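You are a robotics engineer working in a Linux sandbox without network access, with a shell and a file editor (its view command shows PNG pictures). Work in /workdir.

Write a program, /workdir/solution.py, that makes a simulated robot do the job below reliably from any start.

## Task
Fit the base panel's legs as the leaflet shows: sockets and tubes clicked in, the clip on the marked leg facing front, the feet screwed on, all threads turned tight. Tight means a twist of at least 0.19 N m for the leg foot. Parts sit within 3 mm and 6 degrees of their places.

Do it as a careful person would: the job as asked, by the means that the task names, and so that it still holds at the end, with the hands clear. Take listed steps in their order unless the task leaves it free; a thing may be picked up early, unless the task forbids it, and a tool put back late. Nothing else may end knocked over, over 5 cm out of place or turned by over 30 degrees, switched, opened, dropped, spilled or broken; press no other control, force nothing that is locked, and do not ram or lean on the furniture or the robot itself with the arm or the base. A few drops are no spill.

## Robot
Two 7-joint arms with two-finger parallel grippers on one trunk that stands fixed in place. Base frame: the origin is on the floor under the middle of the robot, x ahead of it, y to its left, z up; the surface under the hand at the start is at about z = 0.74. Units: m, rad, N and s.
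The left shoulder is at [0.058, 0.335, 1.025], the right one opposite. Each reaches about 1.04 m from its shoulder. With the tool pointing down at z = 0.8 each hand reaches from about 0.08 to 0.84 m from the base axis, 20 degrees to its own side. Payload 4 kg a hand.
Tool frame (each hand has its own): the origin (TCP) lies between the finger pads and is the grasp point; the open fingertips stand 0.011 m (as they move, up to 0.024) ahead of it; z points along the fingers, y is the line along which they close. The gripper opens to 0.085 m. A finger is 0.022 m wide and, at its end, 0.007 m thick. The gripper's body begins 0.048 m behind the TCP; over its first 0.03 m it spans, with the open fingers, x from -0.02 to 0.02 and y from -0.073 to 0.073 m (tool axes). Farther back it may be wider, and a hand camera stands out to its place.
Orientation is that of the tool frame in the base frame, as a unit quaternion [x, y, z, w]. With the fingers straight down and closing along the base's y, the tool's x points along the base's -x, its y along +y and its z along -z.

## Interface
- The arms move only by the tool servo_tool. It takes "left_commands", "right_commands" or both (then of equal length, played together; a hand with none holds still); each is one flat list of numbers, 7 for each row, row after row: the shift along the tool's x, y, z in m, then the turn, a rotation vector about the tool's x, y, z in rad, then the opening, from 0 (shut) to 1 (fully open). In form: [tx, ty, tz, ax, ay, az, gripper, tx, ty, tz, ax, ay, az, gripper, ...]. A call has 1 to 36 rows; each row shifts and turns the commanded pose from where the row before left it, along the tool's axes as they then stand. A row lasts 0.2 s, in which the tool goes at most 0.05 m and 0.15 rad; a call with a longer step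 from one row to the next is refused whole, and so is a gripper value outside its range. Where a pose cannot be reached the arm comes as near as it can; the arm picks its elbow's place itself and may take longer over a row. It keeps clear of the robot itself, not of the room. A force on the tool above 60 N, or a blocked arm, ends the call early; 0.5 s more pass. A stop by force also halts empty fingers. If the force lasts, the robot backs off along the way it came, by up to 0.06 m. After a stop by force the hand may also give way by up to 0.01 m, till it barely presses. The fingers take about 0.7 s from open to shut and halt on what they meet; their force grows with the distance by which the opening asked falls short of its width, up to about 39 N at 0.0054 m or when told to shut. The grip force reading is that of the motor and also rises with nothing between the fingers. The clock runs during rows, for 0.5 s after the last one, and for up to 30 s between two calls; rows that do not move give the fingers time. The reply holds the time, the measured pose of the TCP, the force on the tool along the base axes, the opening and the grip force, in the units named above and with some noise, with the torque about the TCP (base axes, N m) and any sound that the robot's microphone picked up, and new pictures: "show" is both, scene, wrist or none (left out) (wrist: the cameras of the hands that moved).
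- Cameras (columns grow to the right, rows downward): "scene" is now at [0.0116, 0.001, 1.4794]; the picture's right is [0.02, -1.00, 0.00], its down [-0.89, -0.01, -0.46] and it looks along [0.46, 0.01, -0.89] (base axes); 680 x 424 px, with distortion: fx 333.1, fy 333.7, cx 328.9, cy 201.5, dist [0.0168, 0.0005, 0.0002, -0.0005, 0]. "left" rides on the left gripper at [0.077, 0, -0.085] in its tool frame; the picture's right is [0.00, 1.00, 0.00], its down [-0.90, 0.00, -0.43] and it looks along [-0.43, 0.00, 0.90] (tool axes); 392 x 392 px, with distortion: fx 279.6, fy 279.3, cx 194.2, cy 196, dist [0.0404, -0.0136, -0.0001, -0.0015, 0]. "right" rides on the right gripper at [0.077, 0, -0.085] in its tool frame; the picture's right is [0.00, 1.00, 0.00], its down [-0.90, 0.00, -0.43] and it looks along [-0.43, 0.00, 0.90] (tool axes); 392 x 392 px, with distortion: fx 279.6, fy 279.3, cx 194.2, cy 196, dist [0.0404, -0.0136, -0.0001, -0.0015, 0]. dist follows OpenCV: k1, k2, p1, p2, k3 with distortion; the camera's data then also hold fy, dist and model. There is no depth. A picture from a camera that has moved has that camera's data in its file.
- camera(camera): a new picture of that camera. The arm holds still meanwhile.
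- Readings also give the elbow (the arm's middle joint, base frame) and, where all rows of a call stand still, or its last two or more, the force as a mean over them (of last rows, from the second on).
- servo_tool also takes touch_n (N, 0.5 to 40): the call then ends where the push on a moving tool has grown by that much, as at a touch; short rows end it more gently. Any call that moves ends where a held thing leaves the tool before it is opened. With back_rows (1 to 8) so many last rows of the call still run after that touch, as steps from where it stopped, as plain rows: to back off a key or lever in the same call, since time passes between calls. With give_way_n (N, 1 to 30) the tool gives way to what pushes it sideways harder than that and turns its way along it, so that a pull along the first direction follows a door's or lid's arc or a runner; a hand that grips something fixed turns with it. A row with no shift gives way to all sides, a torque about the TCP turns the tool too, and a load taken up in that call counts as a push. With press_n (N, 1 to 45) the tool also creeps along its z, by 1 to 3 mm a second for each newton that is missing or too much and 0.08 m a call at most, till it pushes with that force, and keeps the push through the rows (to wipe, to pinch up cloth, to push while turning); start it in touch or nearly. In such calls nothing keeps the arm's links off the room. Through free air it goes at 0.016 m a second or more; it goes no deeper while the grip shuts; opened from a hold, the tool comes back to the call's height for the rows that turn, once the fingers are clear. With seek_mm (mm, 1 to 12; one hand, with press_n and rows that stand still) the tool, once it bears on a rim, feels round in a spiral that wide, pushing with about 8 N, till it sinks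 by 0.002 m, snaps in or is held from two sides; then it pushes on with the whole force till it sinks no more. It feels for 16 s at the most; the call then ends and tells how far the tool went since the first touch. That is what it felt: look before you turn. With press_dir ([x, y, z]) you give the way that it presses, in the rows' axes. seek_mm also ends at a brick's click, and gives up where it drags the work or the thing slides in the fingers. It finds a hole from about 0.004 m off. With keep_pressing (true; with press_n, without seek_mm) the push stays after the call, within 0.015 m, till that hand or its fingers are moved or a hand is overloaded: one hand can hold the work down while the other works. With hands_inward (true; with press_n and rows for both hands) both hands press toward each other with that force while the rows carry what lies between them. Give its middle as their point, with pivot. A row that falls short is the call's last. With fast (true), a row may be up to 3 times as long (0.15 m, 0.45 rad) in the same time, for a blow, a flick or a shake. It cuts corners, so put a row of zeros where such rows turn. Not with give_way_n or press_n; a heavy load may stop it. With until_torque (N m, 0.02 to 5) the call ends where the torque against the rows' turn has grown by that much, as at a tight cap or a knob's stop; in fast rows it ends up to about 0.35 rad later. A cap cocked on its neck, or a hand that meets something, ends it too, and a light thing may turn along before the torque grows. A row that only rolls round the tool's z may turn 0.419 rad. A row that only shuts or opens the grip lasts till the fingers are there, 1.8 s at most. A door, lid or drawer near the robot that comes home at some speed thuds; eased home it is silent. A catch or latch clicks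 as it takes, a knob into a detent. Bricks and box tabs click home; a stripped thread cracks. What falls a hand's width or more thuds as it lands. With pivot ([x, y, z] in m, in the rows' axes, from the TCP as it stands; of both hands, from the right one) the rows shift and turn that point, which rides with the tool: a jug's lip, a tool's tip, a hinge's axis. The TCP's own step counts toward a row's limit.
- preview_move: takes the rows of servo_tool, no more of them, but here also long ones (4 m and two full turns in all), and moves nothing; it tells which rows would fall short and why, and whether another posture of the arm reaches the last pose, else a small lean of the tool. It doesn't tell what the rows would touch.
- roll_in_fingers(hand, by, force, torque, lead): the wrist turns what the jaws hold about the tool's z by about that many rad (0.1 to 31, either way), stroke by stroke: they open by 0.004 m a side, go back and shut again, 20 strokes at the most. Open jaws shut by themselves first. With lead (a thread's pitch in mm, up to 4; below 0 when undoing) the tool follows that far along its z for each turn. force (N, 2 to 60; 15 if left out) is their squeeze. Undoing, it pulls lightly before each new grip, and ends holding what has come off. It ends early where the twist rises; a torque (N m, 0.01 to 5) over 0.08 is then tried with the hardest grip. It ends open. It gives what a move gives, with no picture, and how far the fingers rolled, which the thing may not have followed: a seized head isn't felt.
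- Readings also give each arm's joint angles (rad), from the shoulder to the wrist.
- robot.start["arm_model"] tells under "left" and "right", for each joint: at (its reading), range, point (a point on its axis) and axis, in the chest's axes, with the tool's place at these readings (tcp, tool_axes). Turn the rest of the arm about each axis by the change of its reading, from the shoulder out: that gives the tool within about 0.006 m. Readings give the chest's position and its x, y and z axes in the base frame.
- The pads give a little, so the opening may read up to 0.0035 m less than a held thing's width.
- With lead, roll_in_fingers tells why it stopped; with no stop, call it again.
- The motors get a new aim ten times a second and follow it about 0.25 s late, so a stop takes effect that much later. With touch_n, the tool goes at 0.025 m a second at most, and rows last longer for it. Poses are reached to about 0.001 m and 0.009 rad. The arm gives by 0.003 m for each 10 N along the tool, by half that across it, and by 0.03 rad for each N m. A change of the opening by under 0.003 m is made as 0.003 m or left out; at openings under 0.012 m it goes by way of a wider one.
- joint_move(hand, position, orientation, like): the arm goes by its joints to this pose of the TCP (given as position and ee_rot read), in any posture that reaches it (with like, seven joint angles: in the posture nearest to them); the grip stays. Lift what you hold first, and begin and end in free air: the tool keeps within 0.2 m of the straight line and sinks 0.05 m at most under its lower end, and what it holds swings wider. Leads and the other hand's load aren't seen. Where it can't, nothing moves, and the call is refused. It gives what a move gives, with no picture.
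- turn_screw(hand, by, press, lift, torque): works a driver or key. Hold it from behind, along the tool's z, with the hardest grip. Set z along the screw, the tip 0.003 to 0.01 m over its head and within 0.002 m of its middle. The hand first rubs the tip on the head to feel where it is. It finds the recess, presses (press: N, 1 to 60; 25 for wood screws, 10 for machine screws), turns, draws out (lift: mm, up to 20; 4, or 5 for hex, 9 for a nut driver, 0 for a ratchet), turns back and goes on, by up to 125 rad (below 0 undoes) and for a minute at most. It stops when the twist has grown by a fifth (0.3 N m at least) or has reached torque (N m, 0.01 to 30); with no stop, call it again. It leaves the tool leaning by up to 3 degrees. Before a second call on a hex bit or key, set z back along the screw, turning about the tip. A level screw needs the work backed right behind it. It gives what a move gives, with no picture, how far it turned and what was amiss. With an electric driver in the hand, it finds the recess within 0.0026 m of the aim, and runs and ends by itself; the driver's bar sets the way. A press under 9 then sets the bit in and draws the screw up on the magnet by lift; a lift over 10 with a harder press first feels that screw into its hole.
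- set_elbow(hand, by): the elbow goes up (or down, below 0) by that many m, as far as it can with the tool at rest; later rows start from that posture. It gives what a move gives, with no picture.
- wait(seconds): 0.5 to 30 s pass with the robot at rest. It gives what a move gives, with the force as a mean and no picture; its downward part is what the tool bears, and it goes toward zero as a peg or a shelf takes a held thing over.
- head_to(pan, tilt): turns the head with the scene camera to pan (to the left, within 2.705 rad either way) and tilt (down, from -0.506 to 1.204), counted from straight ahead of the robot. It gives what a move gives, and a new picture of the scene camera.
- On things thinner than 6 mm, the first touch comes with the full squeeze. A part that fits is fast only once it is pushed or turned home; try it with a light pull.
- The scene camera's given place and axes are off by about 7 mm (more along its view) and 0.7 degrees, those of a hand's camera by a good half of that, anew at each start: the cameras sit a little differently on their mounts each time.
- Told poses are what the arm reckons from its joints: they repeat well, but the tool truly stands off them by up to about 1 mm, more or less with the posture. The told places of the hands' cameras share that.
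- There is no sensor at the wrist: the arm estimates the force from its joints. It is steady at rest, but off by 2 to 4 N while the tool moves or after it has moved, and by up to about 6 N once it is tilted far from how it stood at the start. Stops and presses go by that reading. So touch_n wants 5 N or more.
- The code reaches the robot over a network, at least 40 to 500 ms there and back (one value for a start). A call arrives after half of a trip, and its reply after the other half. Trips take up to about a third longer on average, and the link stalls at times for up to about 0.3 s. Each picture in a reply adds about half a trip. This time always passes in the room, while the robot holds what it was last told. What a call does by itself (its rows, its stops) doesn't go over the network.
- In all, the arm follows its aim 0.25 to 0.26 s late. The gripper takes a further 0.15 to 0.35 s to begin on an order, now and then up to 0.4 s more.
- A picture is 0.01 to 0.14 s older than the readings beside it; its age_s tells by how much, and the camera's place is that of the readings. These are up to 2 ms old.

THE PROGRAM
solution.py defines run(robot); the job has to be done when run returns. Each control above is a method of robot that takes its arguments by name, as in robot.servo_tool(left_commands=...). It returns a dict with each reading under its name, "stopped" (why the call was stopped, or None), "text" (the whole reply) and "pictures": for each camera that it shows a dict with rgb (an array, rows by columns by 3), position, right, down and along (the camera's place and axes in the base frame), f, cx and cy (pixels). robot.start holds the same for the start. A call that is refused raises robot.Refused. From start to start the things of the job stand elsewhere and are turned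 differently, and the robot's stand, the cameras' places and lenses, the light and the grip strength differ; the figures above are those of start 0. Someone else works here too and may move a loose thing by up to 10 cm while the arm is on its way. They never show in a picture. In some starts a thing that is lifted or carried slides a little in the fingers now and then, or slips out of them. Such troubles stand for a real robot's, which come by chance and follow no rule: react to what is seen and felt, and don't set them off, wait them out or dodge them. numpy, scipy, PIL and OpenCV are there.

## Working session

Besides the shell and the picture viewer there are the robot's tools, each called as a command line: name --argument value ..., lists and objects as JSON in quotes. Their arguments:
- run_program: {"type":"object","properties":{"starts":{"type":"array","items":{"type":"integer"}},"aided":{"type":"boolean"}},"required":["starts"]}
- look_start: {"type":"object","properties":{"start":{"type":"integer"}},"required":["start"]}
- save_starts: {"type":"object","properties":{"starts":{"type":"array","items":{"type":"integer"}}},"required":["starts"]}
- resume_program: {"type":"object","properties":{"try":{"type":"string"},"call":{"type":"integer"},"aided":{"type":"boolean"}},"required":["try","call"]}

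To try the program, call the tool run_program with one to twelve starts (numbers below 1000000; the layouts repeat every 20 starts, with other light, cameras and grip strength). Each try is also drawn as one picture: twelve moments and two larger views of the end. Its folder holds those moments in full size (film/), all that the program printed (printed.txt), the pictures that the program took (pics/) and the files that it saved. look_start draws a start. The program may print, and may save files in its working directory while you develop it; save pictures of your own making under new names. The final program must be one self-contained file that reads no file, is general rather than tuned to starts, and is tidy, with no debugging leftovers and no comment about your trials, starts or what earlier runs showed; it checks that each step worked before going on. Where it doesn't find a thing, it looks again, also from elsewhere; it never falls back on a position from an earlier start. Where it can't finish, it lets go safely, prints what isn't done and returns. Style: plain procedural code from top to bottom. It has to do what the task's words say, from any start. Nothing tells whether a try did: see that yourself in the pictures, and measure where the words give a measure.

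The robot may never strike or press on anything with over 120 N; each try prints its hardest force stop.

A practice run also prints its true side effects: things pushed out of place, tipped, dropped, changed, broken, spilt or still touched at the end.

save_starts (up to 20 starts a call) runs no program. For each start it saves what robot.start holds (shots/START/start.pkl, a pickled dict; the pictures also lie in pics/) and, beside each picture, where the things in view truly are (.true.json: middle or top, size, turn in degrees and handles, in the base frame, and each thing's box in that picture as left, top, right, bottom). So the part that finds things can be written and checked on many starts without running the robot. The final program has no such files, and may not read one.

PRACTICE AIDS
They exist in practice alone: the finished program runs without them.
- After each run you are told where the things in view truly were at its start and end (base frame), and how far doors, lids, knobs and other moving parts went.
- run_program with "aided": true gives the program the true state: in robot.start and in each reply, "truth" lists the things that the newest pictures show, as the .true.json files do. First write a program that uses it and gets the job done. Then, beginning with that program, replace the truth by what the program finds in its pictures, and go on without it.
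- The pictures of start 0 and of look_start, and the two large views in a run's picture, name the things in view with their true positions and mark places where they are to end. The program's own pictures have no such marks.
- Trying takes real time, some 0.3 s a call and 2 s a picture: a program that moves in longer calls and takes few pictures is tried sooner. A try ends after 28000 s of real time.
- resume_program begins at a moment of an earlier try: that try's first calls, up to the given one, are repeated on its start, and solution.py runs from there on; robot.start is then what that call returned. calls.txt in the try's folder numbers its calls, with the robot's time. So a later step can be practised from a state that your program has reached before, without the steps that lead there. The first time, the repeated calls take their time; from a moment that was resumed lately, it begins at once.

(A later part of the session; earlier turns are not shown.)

```bash
cd /workdir; cat src/h_move.py src/j_act.py src/z_run.py
```

```text
# ---------------------------------------------------------------- moving; one hand works while the other is parked

PARKED_JOINTS = [-1.3, 0.1, -0.4, 1.75, 0.0, 1.3, 1.7]


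def call(control, **arguments):
    robot = state["robot"]
    try:
        reply = getattr(robot, control)(**arguments)
    except robot.Refused as refusal:
        raise Setback(f"{control} was refused ({refusal})") from None
    state["reading"].update(reply)
    state["clicked"] |= "heard: snap" in reply["text"]
    return reply


def reading(name):
    return np.asarray(state["reading"][f"{state['hand']}_{name}"])


def tool_pose():
    return frame(Rotation.from_quat(reading("ee_rot")).as_matrix(), reading("position"))


def balls_now():
    return hand_balls(state["held"]["width"] if state["held"] else state["opening"], state["held"])


def aim_after(asked, stopped):
    """The pose that the next rows start from. Friction leaves the measured orientation off it by a little."""
    tool = tool_pose()
    lag = rotvec(asked[:3, :3].T @ tool[:3, :3])
    reset = norm(lag) > 0.02 or "measured one" in (stopped or "")
    return frame(asked[:3, :3] @ turn(lag * (1 if reset else 0.15)), tool[:3, 3])


def play(poses, **options):
    """Leads the tool through the poses, a row each. Returns why it stopped early, or None."""
    for first in range(0, len(poses), 36):
        chain = np.concatenate([[state["aim"]], poses[first:first + 36]])
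        steps = inv(chain[:-1]) @ chain[1:]
        rows = np.c_[steps[:, :3, 3], rotvec(steps[:, :3, :3]), np.full(len(steps), min(state["opening"] / FULL_OPENING, 1))]
        stopped = call("servo_tool", **{state["hand"] + "_commands": rows.ravel().tolist()}, **options)["stopped"]
        state["aim"] = aim_after(chain[-1], stopped)
        if state["held"] and reading("grip_width") < state["held"]["width"] - 0.015:
            kind, state["held"] = state["held"]["kind"], None
            raise Setback(f"the {kind} has slipped out of the fingers")
        if stopped:
            return stopped
    return None


def set_grip(width):
    state["opening"] = min(width, FULL_OPENING)
    play([state["aim"]])


def slide(goal, step=0.025, **options):
    """Moves the tool straight to the goal and lets it come to rest. Returns why it stopped early, or None."""
    return play(np.concatenate([glide(state["aim"], goal, step=step), [goal]]), **options)


def rise(height, step=0.025):
    slide(within_reach(state["hand"], np.array([shift(z=height) @ state["aim"]]))[0], step)


def go(goal):
    """Takes the tool to the goal through free air."""
    for _ in range(3):
        route = find_route(state["hand"], state["aim"], goal, reading("joint angles")[6], balls_now())
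        if route is None:
            raise Setback("there is no free way for the hand")
        play(np.concatenate([glide(a, b, step=0.048) for a, b in zip([state["aim"], *route], [*route, goal])]))
        distance, angle = apart(goal, tool_pose())
        if distance < 0.006 and angle < 0.03:
            return
    raise Setback("the hand has fallen short of its goal")


def easiest(tools, costs, balls):
    """The cheapest of these tool poses among those that are in reach and in free air."""
    costs = costs + strain(state["hand"], tools) + burden(clearance(balls, tools, obstacles()), 0.03, 0.008)
    if not np.isfinite(costs.min()):
        raise Setback("the hand has no room there")
    return tools[costs.argmin()]


def park():
    """Takes the working hand out of the way, to the robot's side."""
    side = SIDE[state["hand"]]
    rest = shift(0.27, 0.62 * side, 1.08) @ spin(np.radians(120) * side) @ frame(DOWN)
    if state["top"] is not None:
        go(rest)
    call("joint_move", hand=state["hand"], position=rest[:3, 3].tolist(),
         orientation=Rotation.from_matrix(rest[:3, :3]).as_quat().tolist(), like=PARKED_JOINTS)
    state["hand"] = None


def use_hand(hand):
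    if hand != state["hand"]:
        if state["hand"]:
            park()
        state["hand"] = hand
        state.update(aim=tool_pose(), opening=FULL_OPENING)


# ---------------------------------------------------------------- taking and putting down

def close_on(kind, grasp):
    """Comes down on a part from above its grasp pose and shuts the fingers on it."""
    set_grip(grasp["width"] + SPARE_OPENING)
    slide(shift(z=0.045) @ grasp["tool"])
    slide(shift(z=0.03) @ grasp["tool"])
    if slide(grasp["tool"], 0.005, touch_n=8) and apart(grasp["tool"], tool_pose())[0] > 0.004:
        raise Setback(f"the fingers have met something on their way to the {kind}")
    set_grip(0)
    if abs(reading("grip_width") - grasp["width"]) > 0.004:
        set_grip(grasp["width"] + SPARE_OPENING)
        raise Setback(f"the fingers have missed the {kind}")
    state["held"] = dict(grasp, kind=kind, grip=inv(tool_pose()) @ grasp["tool"] @ grasp["grip"])


def let_go():
    width, state["held"] = state["held"]["width"], None
    set_grip(width + SPARE_OPENING)


def take(part, legs, grasp):
    """Looks at a part from the side and from above, lifts it and sees how it sits in the fingers."""
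    def regrasp(near):
        found = choose_grasp(part, legs, [state["hand"]], near)
        if found is None:
            raise Setback(f"the {kind} can't be gripped where it is")
        return found

    kind = part["kind"]
    use_hand(grasp["hand"])
    state["opening"] = FULL_OPENING
    if kind == "tube" and np.sin(tilt(part["pose"])) > 0.7:
        axis = np.arctan2(part["pose"][1, 2], part["pose"][0, 2])
        views = [look_at(middle_of(part), (axis, axis + np.pi), 45, 0.24)]
    else:
        views = [look_at(middle_of(part), lean_and_twist(grasp["tool"])[1] + np.radians((-80, 80)), 30)]
    part = locate(part, views)
    grasp = regrasp(None)
    go(shift(z=APPROACH) @ grasp["tool"])
    views.append(look())
    part = locate(part, views)
    grasp = regrasp(grasp["tool"])
    if np.dot((1, 0.05), apart(shift(z=APPROACH) @ grasp["tool"], state["aim"])) > 0.015:
        go(shift(z=APPROACH) @ grasp["tool"])
    close_on(kind, grasp)
    state["loose"] = [other for other in state["loose"] if other is not part]
    rise(0.1 if kind == "socket" else APPROACH, 0.015)
    view = look()
    see_grip(view)
    if kind == "socket" and tilt(part["pose"]) < 0.1:
        see_pegs(view, part["pose"])


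def put_down():
    """Lays the held part on a free spot, as upright and as handy for the next grasp as may be."""
    held, others = state["held"], known_parts()
    poses, costs = restings(held["kind"], held, free_spots(state["hand"], others), others)
    if not np.isfinite(costs.min()):
        raise Setback(f"there is no place to put the {held['kind']} down")
    tool = poses[costs.argmin()] @ inv(held["grip"])
    go(shift(z=0.04) @ tool)
    slide(shift(z=0.012) @ tool)
    slide(shift(z=-0.004) @ tool, 0.003, touch_n=6)
    state["loose"].append(dict(kind=held["kind"], pose=poses[costs.argmin()], merit=1, odds=1, views=0))
    let_go()
    rise(APPROACH)


# ---------------------------------------------------------------- fitting

# How far above its seat a part may stand when it has found its way in but is not yet pressed or screwed home.
ENTERED = {"socket": 0.006, "tube": 0.012, "clip": 0.05, "foot": 0.019}


def height_over(home):
    return (tool_pose() @ state["held"]["grip"])[2, 3] - home[2, 3]


def press(force, rows, **options):
    """Pushes the held part straight down with this force."""
    play([state["aim"]] * rows, press_n=force, press_dir=(state["aim"][:3, :3].T @ -UP).tolist(), **options)


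def set_in(leg, twist):
    """Lowers the held part onto its leg, turned by the twist. Returns whether it has found its way in."""
    held = state["held"]
    kind, mouth = held["kind"], MOUTH_HEIGHT[held["kind"]]
    tool = seat(kind, leg) @ spin(twist) @ inv(held["grip"])
    aside = -unit(tool[:3, 0] * (1, 1, 0))
    offsets = np.array([out * aside + (mouth + up) * UP for out, up in ((0.05, 0.03), (0.05, 0.05), (0.03, 0.06), (0, 0.1), (0, 0.04))])
    go(easiest(frame(pos=offsets) @ tool, np.array([0, 0.4, 0.8, 1.2, 3]), balls_now()))
    view = look()
    see_grip(view)
    home = see_seat(view, kind, leg)
    tool = home @ spin(twist) @ inv(held["grip"])
    go(shift(z=mouth + 0.016) @ tool)
    slide(shift(z=mouth + 0.005) @ tool)
    state["clicked"] = False
    lowest = shift(z=CLIP_DROP if kind == "clip" else -0.003) @ tool
    slide(lowest, 0.003, touch_n=7)
    for feeling in ({}, dict(seek_mm=3)):
        if height_over(home) > ENTERED[kind]:
            press(12, 6, **feeling)
    if kind == "clip" and CLIP_DROP + 0.002 < height_over(home) < mouth - 0.004:
        slide(shift(z=lowest[2, 3] - state["aim"][2, 3]) @ state["aim"], 0.003, touch_n=7)
    if height_over(home) < ENTERED[kind]:
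        return True
    rise(mouth + HOVER - height_over(home), 0.01)
    return False


def grip_upright(kind, leg):
    """Takes the part that stands in this leg again, with the fingers straight down."""
    point, depth, width, step, _ = HOLDS[kind][0]
    height, view = state["fitted"][kind, leg][2, 3], look()
    home = see_seat(view, kind, leg) @ shift(z=height)
    tools = home @ shift(*point) @ spin(np.radians(np.arange(0, 360, step))) @ frame(DOWN) @ shift(z=depth - fingertip(width))
    things = obstacles([part for part in known_parts() if part.get("leg") != leg])[2:]
    costs = placing_costs(state["hand"], tools, width, APPROACH, things) + 0.1 * apart(state["aim"], tools)[1]
    tool = tools[costs.argmin()]
    go(shift(z=APPROACH) @ tool)
    close_on(kind, dict(hand=state["hand"], tool=tool, grip=inv(tool) @ home, width=width))


def click_home():
    for force in (30, 45):
        if not state["clicked"]:
            press(force, 10)
    press(3, 10)
    if not state["clicked"]:
        raise Setback(f"the {state['held']['kind']} has not clicked in")


THREAD_PITCH = 0.004
TIGHT = 0.35


def roll_room(direction):
    """How far the hand can roll about the leg before its wrist or something on the table is in the way."""
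    angles = np.arange(0, 2.75 - direction * SIDE[state["hand"]] * reading("joint angles")[6], 0.05)
    things = state["furniture"]
    blocked = clearance(hand_balls(FULL_OPENING), state["aim"] @ spin(direction * angles), things) < 0.008
    return max(angles[~np.maximum.accumulate(blocked)], default=0.0)


def screw_home(leg):
    """Turns the held foot in, stroke by stroke, and slowly at the end, till it is tight."""
    held, home = state["held"], seat("foot", leg)
    for _ in range(14):
        to_go = height_over(home) / THREAD_PITCH * 2 * np.pi
        room = roll_room(1)
        if room < 0.5:
            let_go()
            back = roll_room(-1)
            play(state["aim"] @ spin(-np.linspace(0, back, int(back / 0.4) + 2)[1:]))
            set_grip(0)
            state["held"] = held
            continue
        fast = to_go > 3
        angles = np.arange(0, min(room, to_go - 2) if fast else room, 0.14 if fast else 0.04)[1:]
        lead = frame(pos=np.outer(angles * THREAD_PITCH / (2 * np.pi), UP))
        if play(state["aim"] @ spin(angles) @ lead, until_torque=TIGHT) and height_over(home) < 0.003:
            return
    raise Setback("the foot has not come tight")


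def fit(legs):
    """Fits the held part to the handiest of these legs, or puts it down if it can't go to any."""
    held = state["held"]
    kind = held["kind"]
    for attempt in range(5):
        if kind == "socket" and attempt in (2, 4):
            held["grip"] = held["grip"] @ spin(np.pi / 2)
        cost, leg, twist = min((cost + 0.5 * (leg != held["leg"]), leg, twist) for leg in legs for twist, cost in zip(*fittings(kind, leg, held)))
        if held["leg"] is None or not np.isfinite(cost):
            return put_down()
        held["leg"] = leg
        if set_in(leg, twist):
            break
    else:
        raise Setback(f"the {kind} does not go in")
    state["fitted"][kind, leg] = shift(z=0 if kind == "clip" else height_over(seat(kind, leg)))
    if kind != "clip" and slant(state["aim"]) > 0.25 and not state["clicked"]:
        let_go()
        rise(APPROACH)
        grip_upright(kind, leg)
    if kind == "foot":
        screw_home(leg)
    elif kind != "clip":
        click_home()
    state["fitted"][kind, leg] = np.eye(4)
    let_go()
    rise(APPROACH + 0.02)
    track_panel(look())


# ---------------------------------------------------------------- the job

def open_legs(kind):
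    return [leg for leg in ([state["marked"]] if kind == "clip" else range(4)) if (kind, leg) not in state["fitted"]]


def fit_next(kind):
    """Fits one more part of this kind; the ones that lie awkwardly go first, while there is a choice of legs."""
    legs = open_legs(kind)
    plans = [(choose_grasp(part, legs, list(SIDE)), part) for part in state["loose"] if part["kind"] == kind]
    plans = [(grasp, part) for grasp, part in plans if grasp is not None]
    if not plans:
        raise Setback(f"no {kind} is in sight and in reach")
    grasp, part = min(plans, key=lambda plan: plan[0]["total"] - 6 * (plan[0]["leg"] is not None and tilt(plan[1]["pose"]) > 0.5))
    take(part, legs, grasp)
    fit(legs)


def back_off():
    """Gets the working hand empty and clear after a setback."""
    if state["hand"]:
        if state["held"]:
            put_down()
        state["opening"] = max(state["opening"], 0.05)
        rise(APPROACH)


def run(robot):
    state.update(robot=robot, reading=dict(robot.start), chest=np.array(robot.start["chest position"]), table=0.74,
                 mounts={}, casts={}, panel=None, top=None, marked=None, furniture=[], boards=[], loose=[], fitted={},
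                 hand=None, held=None, clicked=False)
    for hand in SIDE:
        use_hand(hand)
        slide(shift(-0.08, 0, 1.1 - state["aim"][2, 3]) @ state["aim"])
    park()
    first_survey()
    setbacks = 0
    for kind in COUNT:
        while open_legs(kind) and setbacks < 6:
            try:
                fit_next(kind)
            except Setback as setback:
                print(f"Setback: {setback}.")
                setbacks += 1
                back_off()
                survey(kind, False)
    look_over_table()
```

```bash
cd /workdir; cat src/i_look.py
```

```text
# ---------------------------------------------------------------- looking

def look():
    hand = state["hand"]
    return make_view(hand, call("camera", camera=hand)["pictures"][hand], tool_pose(), float(reading("grip_width")))


def look_over_table():
    if state["hand"]:
        park()
    return make_view("scene", call("camera", camera="scene")["pictures"]["scene"])


def look_at(target, bearings, dip=25, distance=0.22):
    """A view of the target along one of these bearings, about that many degrees off the vertical."""
    options = block(np.atleast_1d(bearings), np.radians((0, -20, 20, -45, 45)), np.radians((0, -10, 10)))
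    options = np.vstack([np.c_[options, np.full(len(options), extra)] for extra in (0, 0.05)])
    bearing, swerve, nod, extra = options.T
    tools = (shift(*target) @ spin(bearing + swerve) @ pitch(np.arctan2(-SIGHT[0], SIGHT[2]) - np.radians(dip) - nod)
             @ frame(DOWN, (0, 0, 0)) @ frame(pos=-LENS - np.outer(distance + extra, SIGHT)))
    sight = [(*LENS + SIGHT * along, 0.002) for along in np.arange(0.04, distance - 0.075, 0.02)]
    costs = 2 * np.abs(swerve) + 3 * np.abs(nod) + 8 * extra + 0.15 * apart(state["aim"], tools)[1]
    go(easiest(tools, costs, np.vstack([balls_now(), sight])))
    return look()


def looks_at(stations):
    """The views from those of these stations that the hand can get to."""
    views = []
    for station in stations:
        with suppress(Setback):
            views.append(look_at(*station))
    return views


def sweep(places):
    side = SIDE[state["hand"]]
    return looks_at(((x, y, state["table"] + 0.02), np.radians(70) * side, 15, 0.36) for x, y in places)


def find_panel(scene):
    """Finds the panel in a picture of the scene camera; a panel that has not moved keeps its finer pose."""
    guess = guess_panel(scene)
    if state["panel"] is not None:
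        options = [state["panel"]] + ([] if guess is None else [guess])
        options = [fit_panel([scene], option, 0.01, (10, 6, 3, 2, 1.5)) for option in options]
        pose = max(options, key=lambda option: option[1])[0]
        if np.dot((1, 0.15), apart(pose, state["panel"])) > 0.003:
            state["panel"] = pose
    elif guess is not None:
        state["panel"] = fit_pose([scene], panel_faces(), guess, [0.02, 0.02, 0, 0, 0, 0.1])[0]


def map_table(scene, views=()):
    leaflet = find_leaflet(scene)
    state["furniture"] = [leaflet] if leaflet else []
    state["top"], cartons = find_table(scene)
    state["furniture"] += cartons
    update_parts([scene, *views])
    state["boards"] = find_boards(scene)


def first_survey():
    """Finds the panel and the parts, and with the panel as a gauge, how the three cameras sit on their mounts."""
    for pan, nod in ((0, 1.05), (0, 0.85), (0.4, 1.0), (-0.4, 1.0)):
        call("head_to", pan=pan, tilt=nod)
        scene = look_over_table()
        find_panel(scene)
        if state["panel"] is not None:
            break
    else:
        raise Setback("the panel is not in sight")
    map_table(scene)
    middle, gauges, views = state["panel"][:3, 3], [scene], []
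    for hand in sorted(SIDE, key=lambda hand: sum(SIDE[hand] * middle_of(part)[1] > 0 for part in state["loose"] if part["kind"] == "socket")):
        use_hand(hand)
        side = SIDE[hand]
        views += sweep((x, middle[1] + 0.35 * side) for x in (0.33, 0.55))
        corner = min(apply(state["panel"], LEGS), key=lambda leg: norm(leg[:2] - (0.36, 0.12 * side)))
        gauges += looks_at([(middle, np.radians(90) * side, 10, 0.4)]
                           + [(corner, np.radians(bearing) * side, dip) for bearing, dip in ((190, 25), (100, 35), (10, 25))])
    share = calibrate([masked(view, parts_mask(view, state["loose"], 8)) for view in gauges])
    state["marked"] = marked_leg(gauges[::-1])
    if share < 0.4 or state["marked"] is None or len(state["mounts"]) < 3:
        state.update(mounts={}, panel=None, loose=[])
        raise Setback("the pictures of the panel don't agree")
    map_table(scene, views + gauges[1:])


def survey(kind, thorough):
    """Looks the table over again; if asked, or if a part of this kind is missing, from the hands too."""
    scene = look_over_table()
    find_panel(scene)
    map_table(scene)
    for hand, side in SIDE.items():
        if thorough or sum(part["kind"] == kind for part in state["loose"]) < unfitted(kind):
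            use_hand(hand)
            views = sweep((x, y * side) for y, xs in ((0.5, (0.3, 0.58)), (0.3, (0.62, 0.3)), (0.08, (0.3, 0.52))) for x in xs)
            update_parts([scene, *views])


def fit_panel(views, pose, spread, reaches):
    """Fits the panel's place on the table to its marks and the parts on it. Also returns how many points fit."""
    def moved(steps):
        return nudge(pose, np.r_[steps[:2], 0, 0, 0, steps[2]], pose[:3, 3])

    def seen(steps, view):
        return inv(camera_pose(view)) @ moved(steps)

    parts = [dict(part, pose=pose @ inv(state["panel"]) @ part["pose"]) for part in fitted_parts()]
    legs = [apply(inv(pose) @ part["pose"], solid) for part in parts if part["kind"] != "clip"
            for solid in SOLIDS[part["kind"]] if solid[:, 2].min() >= 0]
    sightings = []
    for view in views:
        view = masked(view, parts_mask(view, state["loose"] + held_parts(view), 4))
        sightings += [(masked(view, parts_mask(view, parts, 4)), panel_faces(), partial(seen, view=view)),
                      (view, [("black", legs)], partial(seen, view=view))]
    steps, share, count = fit_outlines(sightings, (spread, spread, 6 * spread), reaches)
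    return moved(steps), count * ramp(share, 0.2, 0.5)


def track_panel(view):
    """Follows the panel, which lies loose and shifts a little as it is worked on."""
    pose, count = max((fit_panel([view], state["panel"], *way) for way in
                       ((0.002, (4, 3, 2, 1.5)), (0.01, (24, 16, 10, 6, 3, 2, 1.5)))), key=lambda fit: fit[1])
    if count < 30:
        raise Setback("the panel is not where it was")
    state["panel"] = pose


def see_seat(view, kind, leg):
    """The seat of this kind of part on this leg, measured on what is there to take it."""
    track_panel(view)
    own = [part for part in fitted_parts() if part["leg"] == leg and part["kind"] != "clip"]
    others = [part for part in known_parts() if part.get("leg") != leg or part["kind"] == "clip"]
    view, home = masked(view, parts_mask(view, others + held_parts(view), 4)), seat(kind, leg)
    solids = [apply(inv(home) @ part["pose"], solid) for part in own for solid in SOLIDS[part["kind"]] if solid[:, 2].min() >= 0]
    solids = solids or [disc(0.005, 0, x) for x in (-PEG_X, PEG_X)]
    return fit_pose([view], [("black", solids)], home, (0.001, 0.001, 0, 0, 0, 0), (3, 2, 1.5))[0]


def held_parts(view):
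    held = state["held"]
    return [dict(kind=held["kind"], pose=view["tool"] @ held["grip"])] if held and view["tool"] is not None else []


def see_grip(view):
    """Measures how the held part sits in the fingers; it may have slid or turned."""
    held, tool = state["held"], view["tool"]
    kind, pose = held["kind"], tool @ held["grip"]
    view = masked(view, parts_mask(view, [part for part in known_parts() if part["kind"] != "clip"], 2))
    pads = apply(inv(held["grip"]), [(0, 0, 0.008)])[0]
    twist = 0.005 if kind == "clip" else 0.05
    fits = [fit_pose([view], faces_of(kind, pose), pose, np.array([0.001, 0.0003, 0.001, 0.005, 0.015, twist]) * (loose, 1, loose, 1, loose, 1),
                     reaches, tool[:3, :3], pads) for loose, reaches in ((1, (6, 4, 3, 2, 1.5)), (6, (20, 14, 10, 6, 3, 2, 1.5)))]
    pose, share, count = fits[1] if fits[1][2] > 1.15 * fits[0][2] else fits[0]
    if count > 15:
        held["grip"] = inv(tool) @ pose


def is_closed_on_top(view, pose):
    """Whether the view shows that the tube's closed end is the one that its pose takes for the open one."""
    eye = apply(inv(pose), [camera_pose(view)[:3, 3]])[0]
    end = 0.1 * (eye[2] > 0.05)
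    bore, rim = (project(view, apply(pose, lathe(*rings))) for rings in (((0.004, end), (0.008, end)), ((0.0137, end),)))
    bore, rim = bore[~is_hidden(view, bore)], rim[~is_hidden(view, rim)]
    if abs(eye[2] - 0.05) - 0.05 < 0.3 * norm(eye - (0, 0, end)) or len(bore) < 60 or len(rim) < 20:
        return None
    is_open = np.percentile(-sample(view["black"], bore), 20) < 0.55 * np.median(-sample(view["black"], rim))
    return is_open != (end > 0)


def locate(part, views):
    """The loose part as these views show it, if it still stands about where it stood."""
    update_parts(views)
    found = [other for other in state["loose"] if other["kind"] == part["kind"] and norm(middle_of(other) - middle_of(part)) < 0.04]
    found = min(found, key=lambda other: norm(middle_of(other) - middle_of(part)), default=None)
    if found is not None:
        others = [other for other in known_parts() if other is not found]
        found.update(refit(found, views, others, (0.003, 0.003, 0.002, 0.04, 0.04, 0.1) if len(views) > 1 else RESTING) or {})
        check = refit(found, views[-1:], others, (0.0005, 0.0005, 0.0005, 0.005, 0.005, 0.005))
        if check is not None and check["merit"] > 0.5:
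            if part["kind"] == "tube" and is_closed_on_top(views[0], found["pose"]):
                found["pose"] = found["pose"] @ shift(z=0.1) @ pitch(np.pi)
            return found
    raise Setback(f"the {part['kind']} is not where it was")


def see_pegs(view, place):
    """Sets the held socket's pegs, and those of its neighbours, along the holes that it has left in its board."""
    def darkness(pose):
        holes = project(view, apply(pose, np.vstack([disc(0.002, 0, x) for x in (-PEG_X, PEG_X)])))
        return np.median(sample(view["black"], holes))

    if darkness(place @ spin(np.pi / 2)) > darkness(place) + 0.1:
        place, state["held"]["grip"] = place @ spin(np.pi / 2), state["held"]["grip"] @ spin(np.pi / 2)
    for part in state["loose"]:
        if part["kind"] == "socket" and tilt(part["pose"]) < 0.1 and abs(wrap(heading(part["pose"]) - heading(place), np.pi)) > np.pi / 4:
            part["pose"] = part["pose"] @ spin(np.pi / 2)
```

```bash
cd /workdir; cat src/f_reach.py src/g_plan.py
```

```text
# ---------------------------------------------------------------- reach and clearance

UPPER_ARM, FOREARM, HAND_LENGTH = 0.4215, 0.3145, 0.3095
NEAREST, FARTHEST = 0.25, 0.727
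FULL_OPENING = 0.085
LENS, SIGHT = np.array([0.077, 0.0, -0.085]), np.array([-0.431, 0.0, 0.902])

# Balls (x, y, z, radius) that wrap a carried part.
WRAPS = {
    "socket": [(0, 0, 0.01, 0.023)] + [(x, y, 0.002, 0.012) for x in (-0.02, 0.02) for y in (-0.02, 0.02)],
    "tube": [(0, 0, z, 0.018) for z in np.linspace(0.012, 0.088, 5)],
    "clip": [(0, 0, 0.009, 0.022), (-0.013, -0.036, 0.011, 0.014), (0.013, -0.036, 0.011, 0.014)],
    "foot": [(0, 0, 0.01, 0.012), (0, 0, 0.04, 0.03)],
}


def wrist_span(hand, tools):
    shoulder = state["chest"] + (0.058, 0.335 * SIDE[hand], 0)
    return tools[..., :3, 3] - HAND_LENGTH * tools[..., :3, 2] - shoulder


def posture(hand, tools, swivel=0.3):
    """Shoulder-to-wrist distance and the three wrist joints for tool poses, with the elbow up and swung out."""
    fingers, closing, span = tools[..., :3, 2], tools[..., :3, 1], wrist_span(hand, tools)
    reach = norm(span, axis=-1, keepdims=True)
    along = span / reach
    up = unit(UP - along * along[..., 2:])
    outward = np.cos(swivel) * up + np.sin(swivel) * SIDE[hand] * np.cross(up, along)
    ahead = np.clip((reach ** 2 + UPPER_ARM ** 2 - FOREARM ** 2) / (2 * reach), -UPPER_ARM, UPPER_ARM)
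    forearm = unit(span - ahead * along - np.sqrt(UPPER_ARM ** 2 - ahead ** 2) * outward)
    elbow_hinge, wrist_hinge = np.cross(along, outward), unit(np.cross(fingers, forearm))

    def angle(a, b, axis):
        return np.arctan2((np.cross(a, b) * axis).sum(axis=-1), (a * b).sum(axis=-1))

    bend = np.arccos(np.clip((forearm * fingers).sum(axis=-1), -1, 1))
    return reach[..., 0], angle(elbow_hinge, wrist_hinge, forearm), bend, SIDE[hand] * angle(wrist_hinge, closing, fingers)


def burden(value, easy, limit):
    """0 up to the easy value, rising to 1 at the limit, and infinite beyond it."""
    share = np.maximum((value - easy) / (limit - easy), 0)
    return np.where(share > 1, np.inf, share ** 2)


def strain(hand, tools, any_roll=False):
    """How hard the tool poses are for the arm: 0 for easy, infinite for out of reach."""
    total = burden(wrist_span(hand, tools)[..., 0], 0.16, 0.08)
    for swivel in (0.1, 0.45):
        reach, twist, bend, roll = posture(hand, tools, swivel)
        total = total + 0.5 * (burden(reach, 0.69, FARTHEST + 0.001) + burden(reach, 0.28, NEAREST - 0.001)
                               + burden(bend, 1.8, 2.0) + burden(bend, 0.4, 0.12) + burden(np.abs(twist), 1.5, 2.5)
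                               + (0 if any_roll else burden(np.abs(roll), 2.3, 2.9)))
    return total


def hand_balls(width, held=None):
    """Balls (x, y, z, radius) in the tool's frame that wrap the hand, the wrist, the cameras and a held part."""
    y, tip = width / 2, fingertip(width)
    half = [(x, y + 0.00375, tip - z, 0.00375) for x in (-0.0078, 0, 0.0078) for z in (0.0034, 0.013, 0.023, 0.033)]
    half += [(0, y + 0.008, tip - 0.018, 0.007), (0, 0.03, -0.085, 0.028), (0.058, 0.025, -0.17, 0.028)]
    half += [(side * x, *rest) for side in (-1, 1) for x, *rest in (
        (0.006, y + 0.011, tip - 0.032, 0.009), (0.008, y + 0.015, tip - 0.048, 0.013),
        (0.006, 0.6 * y + 0.03, -0.06, 0.017), (0.008, 0.022, -0.056, 0.013), (0.008, 0.007, -0.056, 0.013))]
    middle = [(0, 0, -0.105, 0.04), (0, 0, -0.14, 0.047), (0, 0, -0.19, 0.048), (0, 0, -0.24, 0.05), (0, 0, -0.3, 0.06),
              (0.085, 0, -0.098, 0.024), (0.055, 0, -0.12, 0.022)]
    balls = np.vstack([half, np.array(half) * (1, -1, 1, 1), middle])
    if held is not None:
        wrap_balls = np.array(WRAPS[held["kind"]], float)
        balls = np.vstack([balls, np.c_[apply(held["grip"], wrap_balls[:, :3]), wrap_balls[:, 3]]])
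    return balls


def part_obstacles(part):
    """A part as boxes and cylinders; a socket's ribs and pegs are left out."""
    obstacles = []
    for solid in SOLIDS[part["kind"]][:2 if part["kind"] == "socket" else None]:
        low, high = solid.min(axis=0), solid.max(axis=0)
        obstacles.append(dict(pose=part["pose"] @ shift(*(low + high) / 2), half=(high - low) / 2, round=len(solid) > 8))
    return obstacles


def obstacles(parts=None):
    """All that stands on the table, with these parts (the known ones by default), and the table itself."""
    table = dict(pose=shift(z=state["table"] - 1), half=np.array([5.0, 5.0, 1.0]))
    parts = known_parts() if parts is None else parts
    return [table, panel_box()] + state["boards"] + state["furniture"] + [o for p in parts for o in part_obstacles(p)]


def clearance(balls, tools, things):
    """For each tool pose, the least gap between the balls and the things; gaps over 0.06 m count as 0.06 m."""
    points = apply(tools, balls[:, :3]).astype(np.float32)
    least = np.full(points.shape[:-1], 0.06, np.float32)
    for thing in things:
        near = ((points - thing["pose"][:3, 3].astype(np.float32)) ** 2).sum(axis=-1) < (norm(thing["half"]) + 0.12) ** 2
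        local = np.abs(apply(inv(thing["pose"]), points[near]))
        if thing.get("round"):
            excess = np.c_[np.hypot(local[:, 0], local[:, 1]), local[:, 2]] - thing["half"][1:]
        else:
            excess = local - thing["half"]
        gap = norm(np.maximum(excess, 0), axis=1) + np.minimum(excess.max(axis=1), 0)
        least[near] = np.minimum(least[near], gap - np.broadcast_to(balls[:, 3], near.shape)[near])
    return least.min(axis=-1)


def lean_and_twist(pose):
    """A tool's orientation as a lean away from straight down after a twist about the vertical."""
    lean = unit(np.cross(-UP, pose[:3, 2])) * slant(pose)
    return lean, heading(turn(-lean) @ pose[:3, :3] @ DOWN)


def glide(start, end, turns=0, step=0.035):
    """Poses from one (left out) to another, with that many extra turns about the vertical."""
    (lean0, twist0), (lean1, twist1) = lean_and_twist(start), lean_and_twist(end)
    twist = wrap(twist1 - twist0) + 2 * np.pi * turns
    count = max(norm((end - start)[:3, 3]) / step, (abs(twist) + norm(lean1 - lean0)) / 0.14)
    share = np.linspace(0, 1, int(count) + 2)[1:, None]
    return frame(turn(lean0 + share * (lean1 - lean0)) @ turn(UP * (twist0 + share * twist)) @ DOWN,
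                 start[:3, 3] + share * (end - start)[:3, 3])


def within_reach(hand, tools):
    """The tool poses, moved level toward or away from the shoulder where they lie out of reach."""
    span = wrist_span(hand, tools)
    level = norm(span[:, :2], axis=1)
    limits = [np.sqrt(np.maximum(limit ** 2 - span[:, 2] ** 2, 0.03)) for limit in (NEAREST, FARTHEST)]
    tools = tools.copy()
    tools[:, :2, 3] += span[:, :2] * (np.clip(level, *limits) / level - 1)[:, None]
    return tools


def find_route(hand, start, goal, roll, balls):
    """The easiest free way for the tool: straight, or up, across and down, if need be by an easy posture."""
    things = obstacles()
    margin = min(0.015, clearance(balls, np.array([start, goal]), things).min() - 0.003)
    top, best = max(start[2, 3], goal[2, 3]), (np.inf, None)
    for by_hub, height in itertools.product((False, True), [None] + [top + rise for rise in (0, 0.04, 0.08, 0.13, 0.2)]):
        ends = [end if height is None else shift(z=height - end[2, 3]) @ end for end in (start, goal)]
        for turns in (0, -1, 1):
            across = glide(*ends, turns)
            if by_hub:
                hub = shift(0.42, 0.2 * SIDE[hand], across[len(across) // 2, 2, 3])
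                hub = hub @ spin(lean_and_twist(across[len(across) // 2])[1]) @ frame(DOWN)
                across = np.concatenate([glide(ends[0], hub), glide(hub, ends[1])])
            path = np.concatenate([glide(start, ends[0]), ends[:1], across, ends[1:], glide(ends[1], goal)])
            path = np.concatenate([within_reach(hand, path[:-1]), [goal]])
            rolls = np.unwrap(posture(hand, np.concatenate([[start], path]))[3])
            rolls += roll - rolls[0] - wrap(roll - rolls[0])
            cost = 0.02 * len(path) + np.minimum(strain(hand, path, any_roll=True), 6).max()
            cost += 30 * max(np.abs(rolls[3:]).max() - max(2.8, abs(rolls[0])), 0)
            if cost < best[0] and abs(rolls[-1]) < np.pi:
                gaps = clearance(balls, path, things)
                cost += ramp(gaps, 0.035, 0.015).sum() * 0.05
                if cost < best[0] and gaps.min() > margin:
                    best = (cost, path)
    return best[1] if best[0] < 12 else None


# ---------------------------------------------------------------- choosing grasps

# Where the pads take a part: the point between them in the part's frame, how far behind the fingertips
# it lies, the part's width there, the step in degrees between grasps round its axis, and a cost.
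HOLDS = {
    "socket": [((0, 0, 0.0185), 0.012, 0.042, 90, 0), ((0, 0, 0.022), 0.012, 0.042, 90, 0.2),
               ((0, 0, 0.02), 0.006, 0.042, 90, 0.6), ((0, 0, 0.002), 0.01, 0.056, 90, 3)],
    "tube": [((0, 0, 0.064), 0.019, 0.033, 15, 0), ((0, 0, 0.078), 0.019, 0.033, 15, 0.1),
             ((0, 0, 0.064), 0.007, 0.033, 15, 0.3), ((0, 0, 0.048), 0.007, 0.033, 15, 0.6),
             ((0, 0, 0.08), 0.007, 0.033, 15, 0.6)],
    "clip": [((0, -0.0097, 0.014), 0.009, 0.0605, 180, 0)],
    "foot": [((0, 0, 0.0455), 0.016, 0.058, 15, 0), ((0, 0, 0.0455), 0.009, 0.058, 15, 0.3),
             ((0, 0, 0.028), 0.007, 0.035, 15, 3)],
}
SPARE_OPENING = 0.014
MOUTH_HEIGHT = {"socket": 0.01, "tube": 0.023, "clip": 0.077, "foot": 0.022}
CLIP_DROP = 0.014
HOVER = 0.025
APPROACH = 0.07
AWKWARD, DETOUR = 4.5, 2.0


def upright_roll(part):
    """The part's pose, with a round part rolled about its axis so that its y axis lies level."""
    pose = part["pose"]
    if part["kind"] in ("tube", "foot") and 0.05 < tilt(pose) < np.pi - 0.05:
        return pose @ spin(np.arctan2(pose[2, 1], pose[2, 0]))
    return pose


def grasps(part, hands, others):
    """Ways to take the part: the hand, the part's pose in the tool's frame, its width there and a cost."""
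    pose, things, found = upright_roll(part), obstacles(others), []
    for point, depth, width, step, cost in HOLDS[part["kind"]]:
        rolls, leans = np.radians(np.array(list(itertools.product(range(0, 360, step), range(-180, 180, 6))))).T
        tools = pose @ shift(*point) @ spin(rolls) @ frame(DOWN) @ pitch(-leans) @ shift(z=depth - fingertip(width))
        tools = tools[(tools[:, 2, 2] < -0.45) & (np.abs(tools[:, 2, 1]) < 0.25 + 0.2 * (part["kind"] == "socket"))]
        for hand in hands:
            costs = cost + np.maximum(strain(hand, tools), strain(hand, shift(z=APPROACH) @ tools))
            ways, costs = tools[np.isfinite(costs)], costs[np.isfinite(costs)]
            if not len(ways):
                continue
            balls = hand_balls(width + SPARE_OPENING)
            descent = np.array([shift(z=rise) @ ways for rise in (0, 0.015, 0.03, 0.05, APPROACH)])
            costs += burden(clearance(balls, descent, things[1:]).min(axis=0), 0.012, 0.002)
            costs += 0.2 * burden(np.minimum(clearance(balls, descent, part_obstacles(part)).min(axis=0),
                                             clearance(hand_balls(width), ways, things[:1])), 0.003, 0.0015)
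            costs += slant(ways) ** 2 + 4 * np.abs(ways[:, 2, 1])
            found += [dict(hand=hand, grip=inv(way) @ pose, width=width, cost=cost, tool=way)
                      for way, cost in zip(ways, costs) if np.isfinite(cost)]
    return sorted(found, key=lambda grasp: grasp["cost"])


def placing_costs(hand, tools, width, rise, things):
    """The cost of bringing the tool down to each of these poses from that far above, and of letting go there."""
    costs = np.maximum(strain(hand, tools), strain(hand, shift(z=rise) @ tools))
    ok = np.isfinite(costs)
    if ok.any():
        descent = np.array([shift(z=share * rise) @ tools[ok] for share in (0, 0.5, 1)])
        costs[ok] += burden(clearance(hand_balls(width + SPARE_OPENING), descent, things).min(axis=0), 0.02, 0.004)
    return costs


def fittings(kind, leg, grasp):
    """The turns of the part about its leg in which this grasp can fit it, with their costs."""
    turns = np.radians(np.arange(0, 360, {"socket": 180, "clip": 360}.get(kind, 15)))
    seats = seat(kind, leg) @ shift(z=CLIP_DROP * (kind == "clip")) @ spin(turns)
    tools = seats @ inv(grasp["grip"])
    things = obstacles([part for part in known_parts() if part.get("leg") != leg])[2:]
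    costs = placing_costs(grasp["hand"], tools, grasp["width"], MOUTH_HEIGHT[kind] + HOVER, things)
    body = hand_balls(grasp["width"])
    costs += burden(clearance(body[body[:, 2] < -0.05], tools, [panel_box()]), 0.02, 0.008)
    eyes = apply(tools, [LENS])[:, 0]
    beyond = seats[:, :3, 3] + unit((seats[:, :3, 3] - eyes) * (1, 1, 0)) * 0.07
    costs += 0.4 * np.array([not covers(panel_box(), point) for point in beyond])
    return turns, costs + 3 * slant(tools) ** 2


def free_spots(hand, others):
    """Level places with room around them, on the table or on the panel, the handiest first."""
    spots = block(np.arange(0.28, 0.6, 0.03), np.arange(-0.48, 0.49, 0.03), (0,))
    spots[:, 2] = [supports(spot)[0] for spot in spots]
    rings = np.vstack([disc(radius, 0.01)[::2] for radius in (0.01, 0.04, 0.07)])
    free = clearance(np.c_[rings, np.full(len(rings), 0.006)], frame(pos=spots), obstacles(others)) > 0.002
    level = [all(covers(state["top"], edge) and covers(panel_box(), edge) == covers(panel_box(), spot)
                 for edge in spot + disc(0.07, 0)[::6]) for spot in spots]
    spots = spots[free & level]
    return spots[np.argsort(norm(spots[:, :2] - (0.42, 0.2 * SIDE[hand]), axis=1))][:40:4]


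def restings(kind, grasp, spots, others):
    """The poses in which this grasp can put the part down, with costs that favour an easy next grasp."""
    poses = []
    for roll, lean, _, _ in RESTS[kind]:
        rest = settle(kind, Rotation.from_euler("xy", (roll, lean), degrees=True).as_matrix(), np.zeros(3), 0)
        rolled = rest @ spin(np.radians(np.arange(0, 360, {"socket": 180, "clip": 360}.get(kind, 5))))
        tools = rolled @ inv(grasp["grip"])
        best = np.argmin(tools[:, 2, 2] + 3 * np.abs(tools[:, 2, 1]))
        if tools[best, 2, 2] < -0.4:
            poses += [shift(*spot) @ turned @ rolled[best] for spot in spots for turned in spin(np.arange(12) * np.pi / 6)]
    if not poses:
        return [None], np.array([np.inf])
    poses = np.array(poses)
    tools, tilts = poses @ inv(grasp["grip"]), np.arccos(np.clip(poses[:, 2, 2], -1, 1))
    costs = placing_costs(grasp["hand"], tools, grasp["width"], APPROACH, obstacles(others)[2:])
    costs += 0.2 * burden(clearance(hand_balls(grasp["width"]), tools, obstacles([])[:2]), 0.003, 0.0015)
    halfway = frame(turn(unit(np.cross(UP, poses[:, :3, 2])) * np.minimum(tilts / 2, 0.9)[:, None]) @ DOWN, poses[:, :3, 3])
    return poses, costs + slant(tools) ** 2 + 2 * tilts + np.minimum(strain(grasp["hand"], halfway, any_roll=True), 3)


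def choose_grasp(part, legs, hands, near=None):
    """The cheapest grasp with which the part can go straight to one of these legs, or None.

    Where there is none, or only an awkward one, the grasp is for putting the part down in a better way, and
    has no leg. A grasp near a given tool pose is preferred.
    """
    kind, others = part["kind"], [other for other in known_parts() if other is not part]
    options = grasps(part, hands, others)
    for grasp in options:
        grasp["cost"] += 0.6 * (grasp["hand"] != state["hand"]) + (0 if near is None else np.dot((20, 2), apart(near, grasp["tool"])))
    options.sort(key=lambda grasp: grasp["cost"])
    best = dict(total=np.inf)
    for grasp in options:
        lean = slant(grasp["grip"])
        if grasp["width"] == HOLDS[kind][0][2] and lean < 1.65 and grasp["cost"] + 3 * lean ** 2 < best["total"]:
            for leg in legs:
                total = grasp["cost"] + fittings(kind, leg, grasp)[1].min()
                best = dict(grasp, leg=leg, total=total) if total < best["total"] else best
    if best["total"] > AWKWARD:
        spots = {hand: free_spots(hand, others) for hand in hands}
        for grasp in options[:300:5]:
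            total = DETOUR + grasp["cost"]
            if total < best["total"]:
                total += restings(kind, grasp, spots[grasp["hand"]], others)[1].min()
            best = dict(grasp, leg=None, total=total) if total < best["total"] else best
    return best if np.isfinite(best["total"]) else None
```

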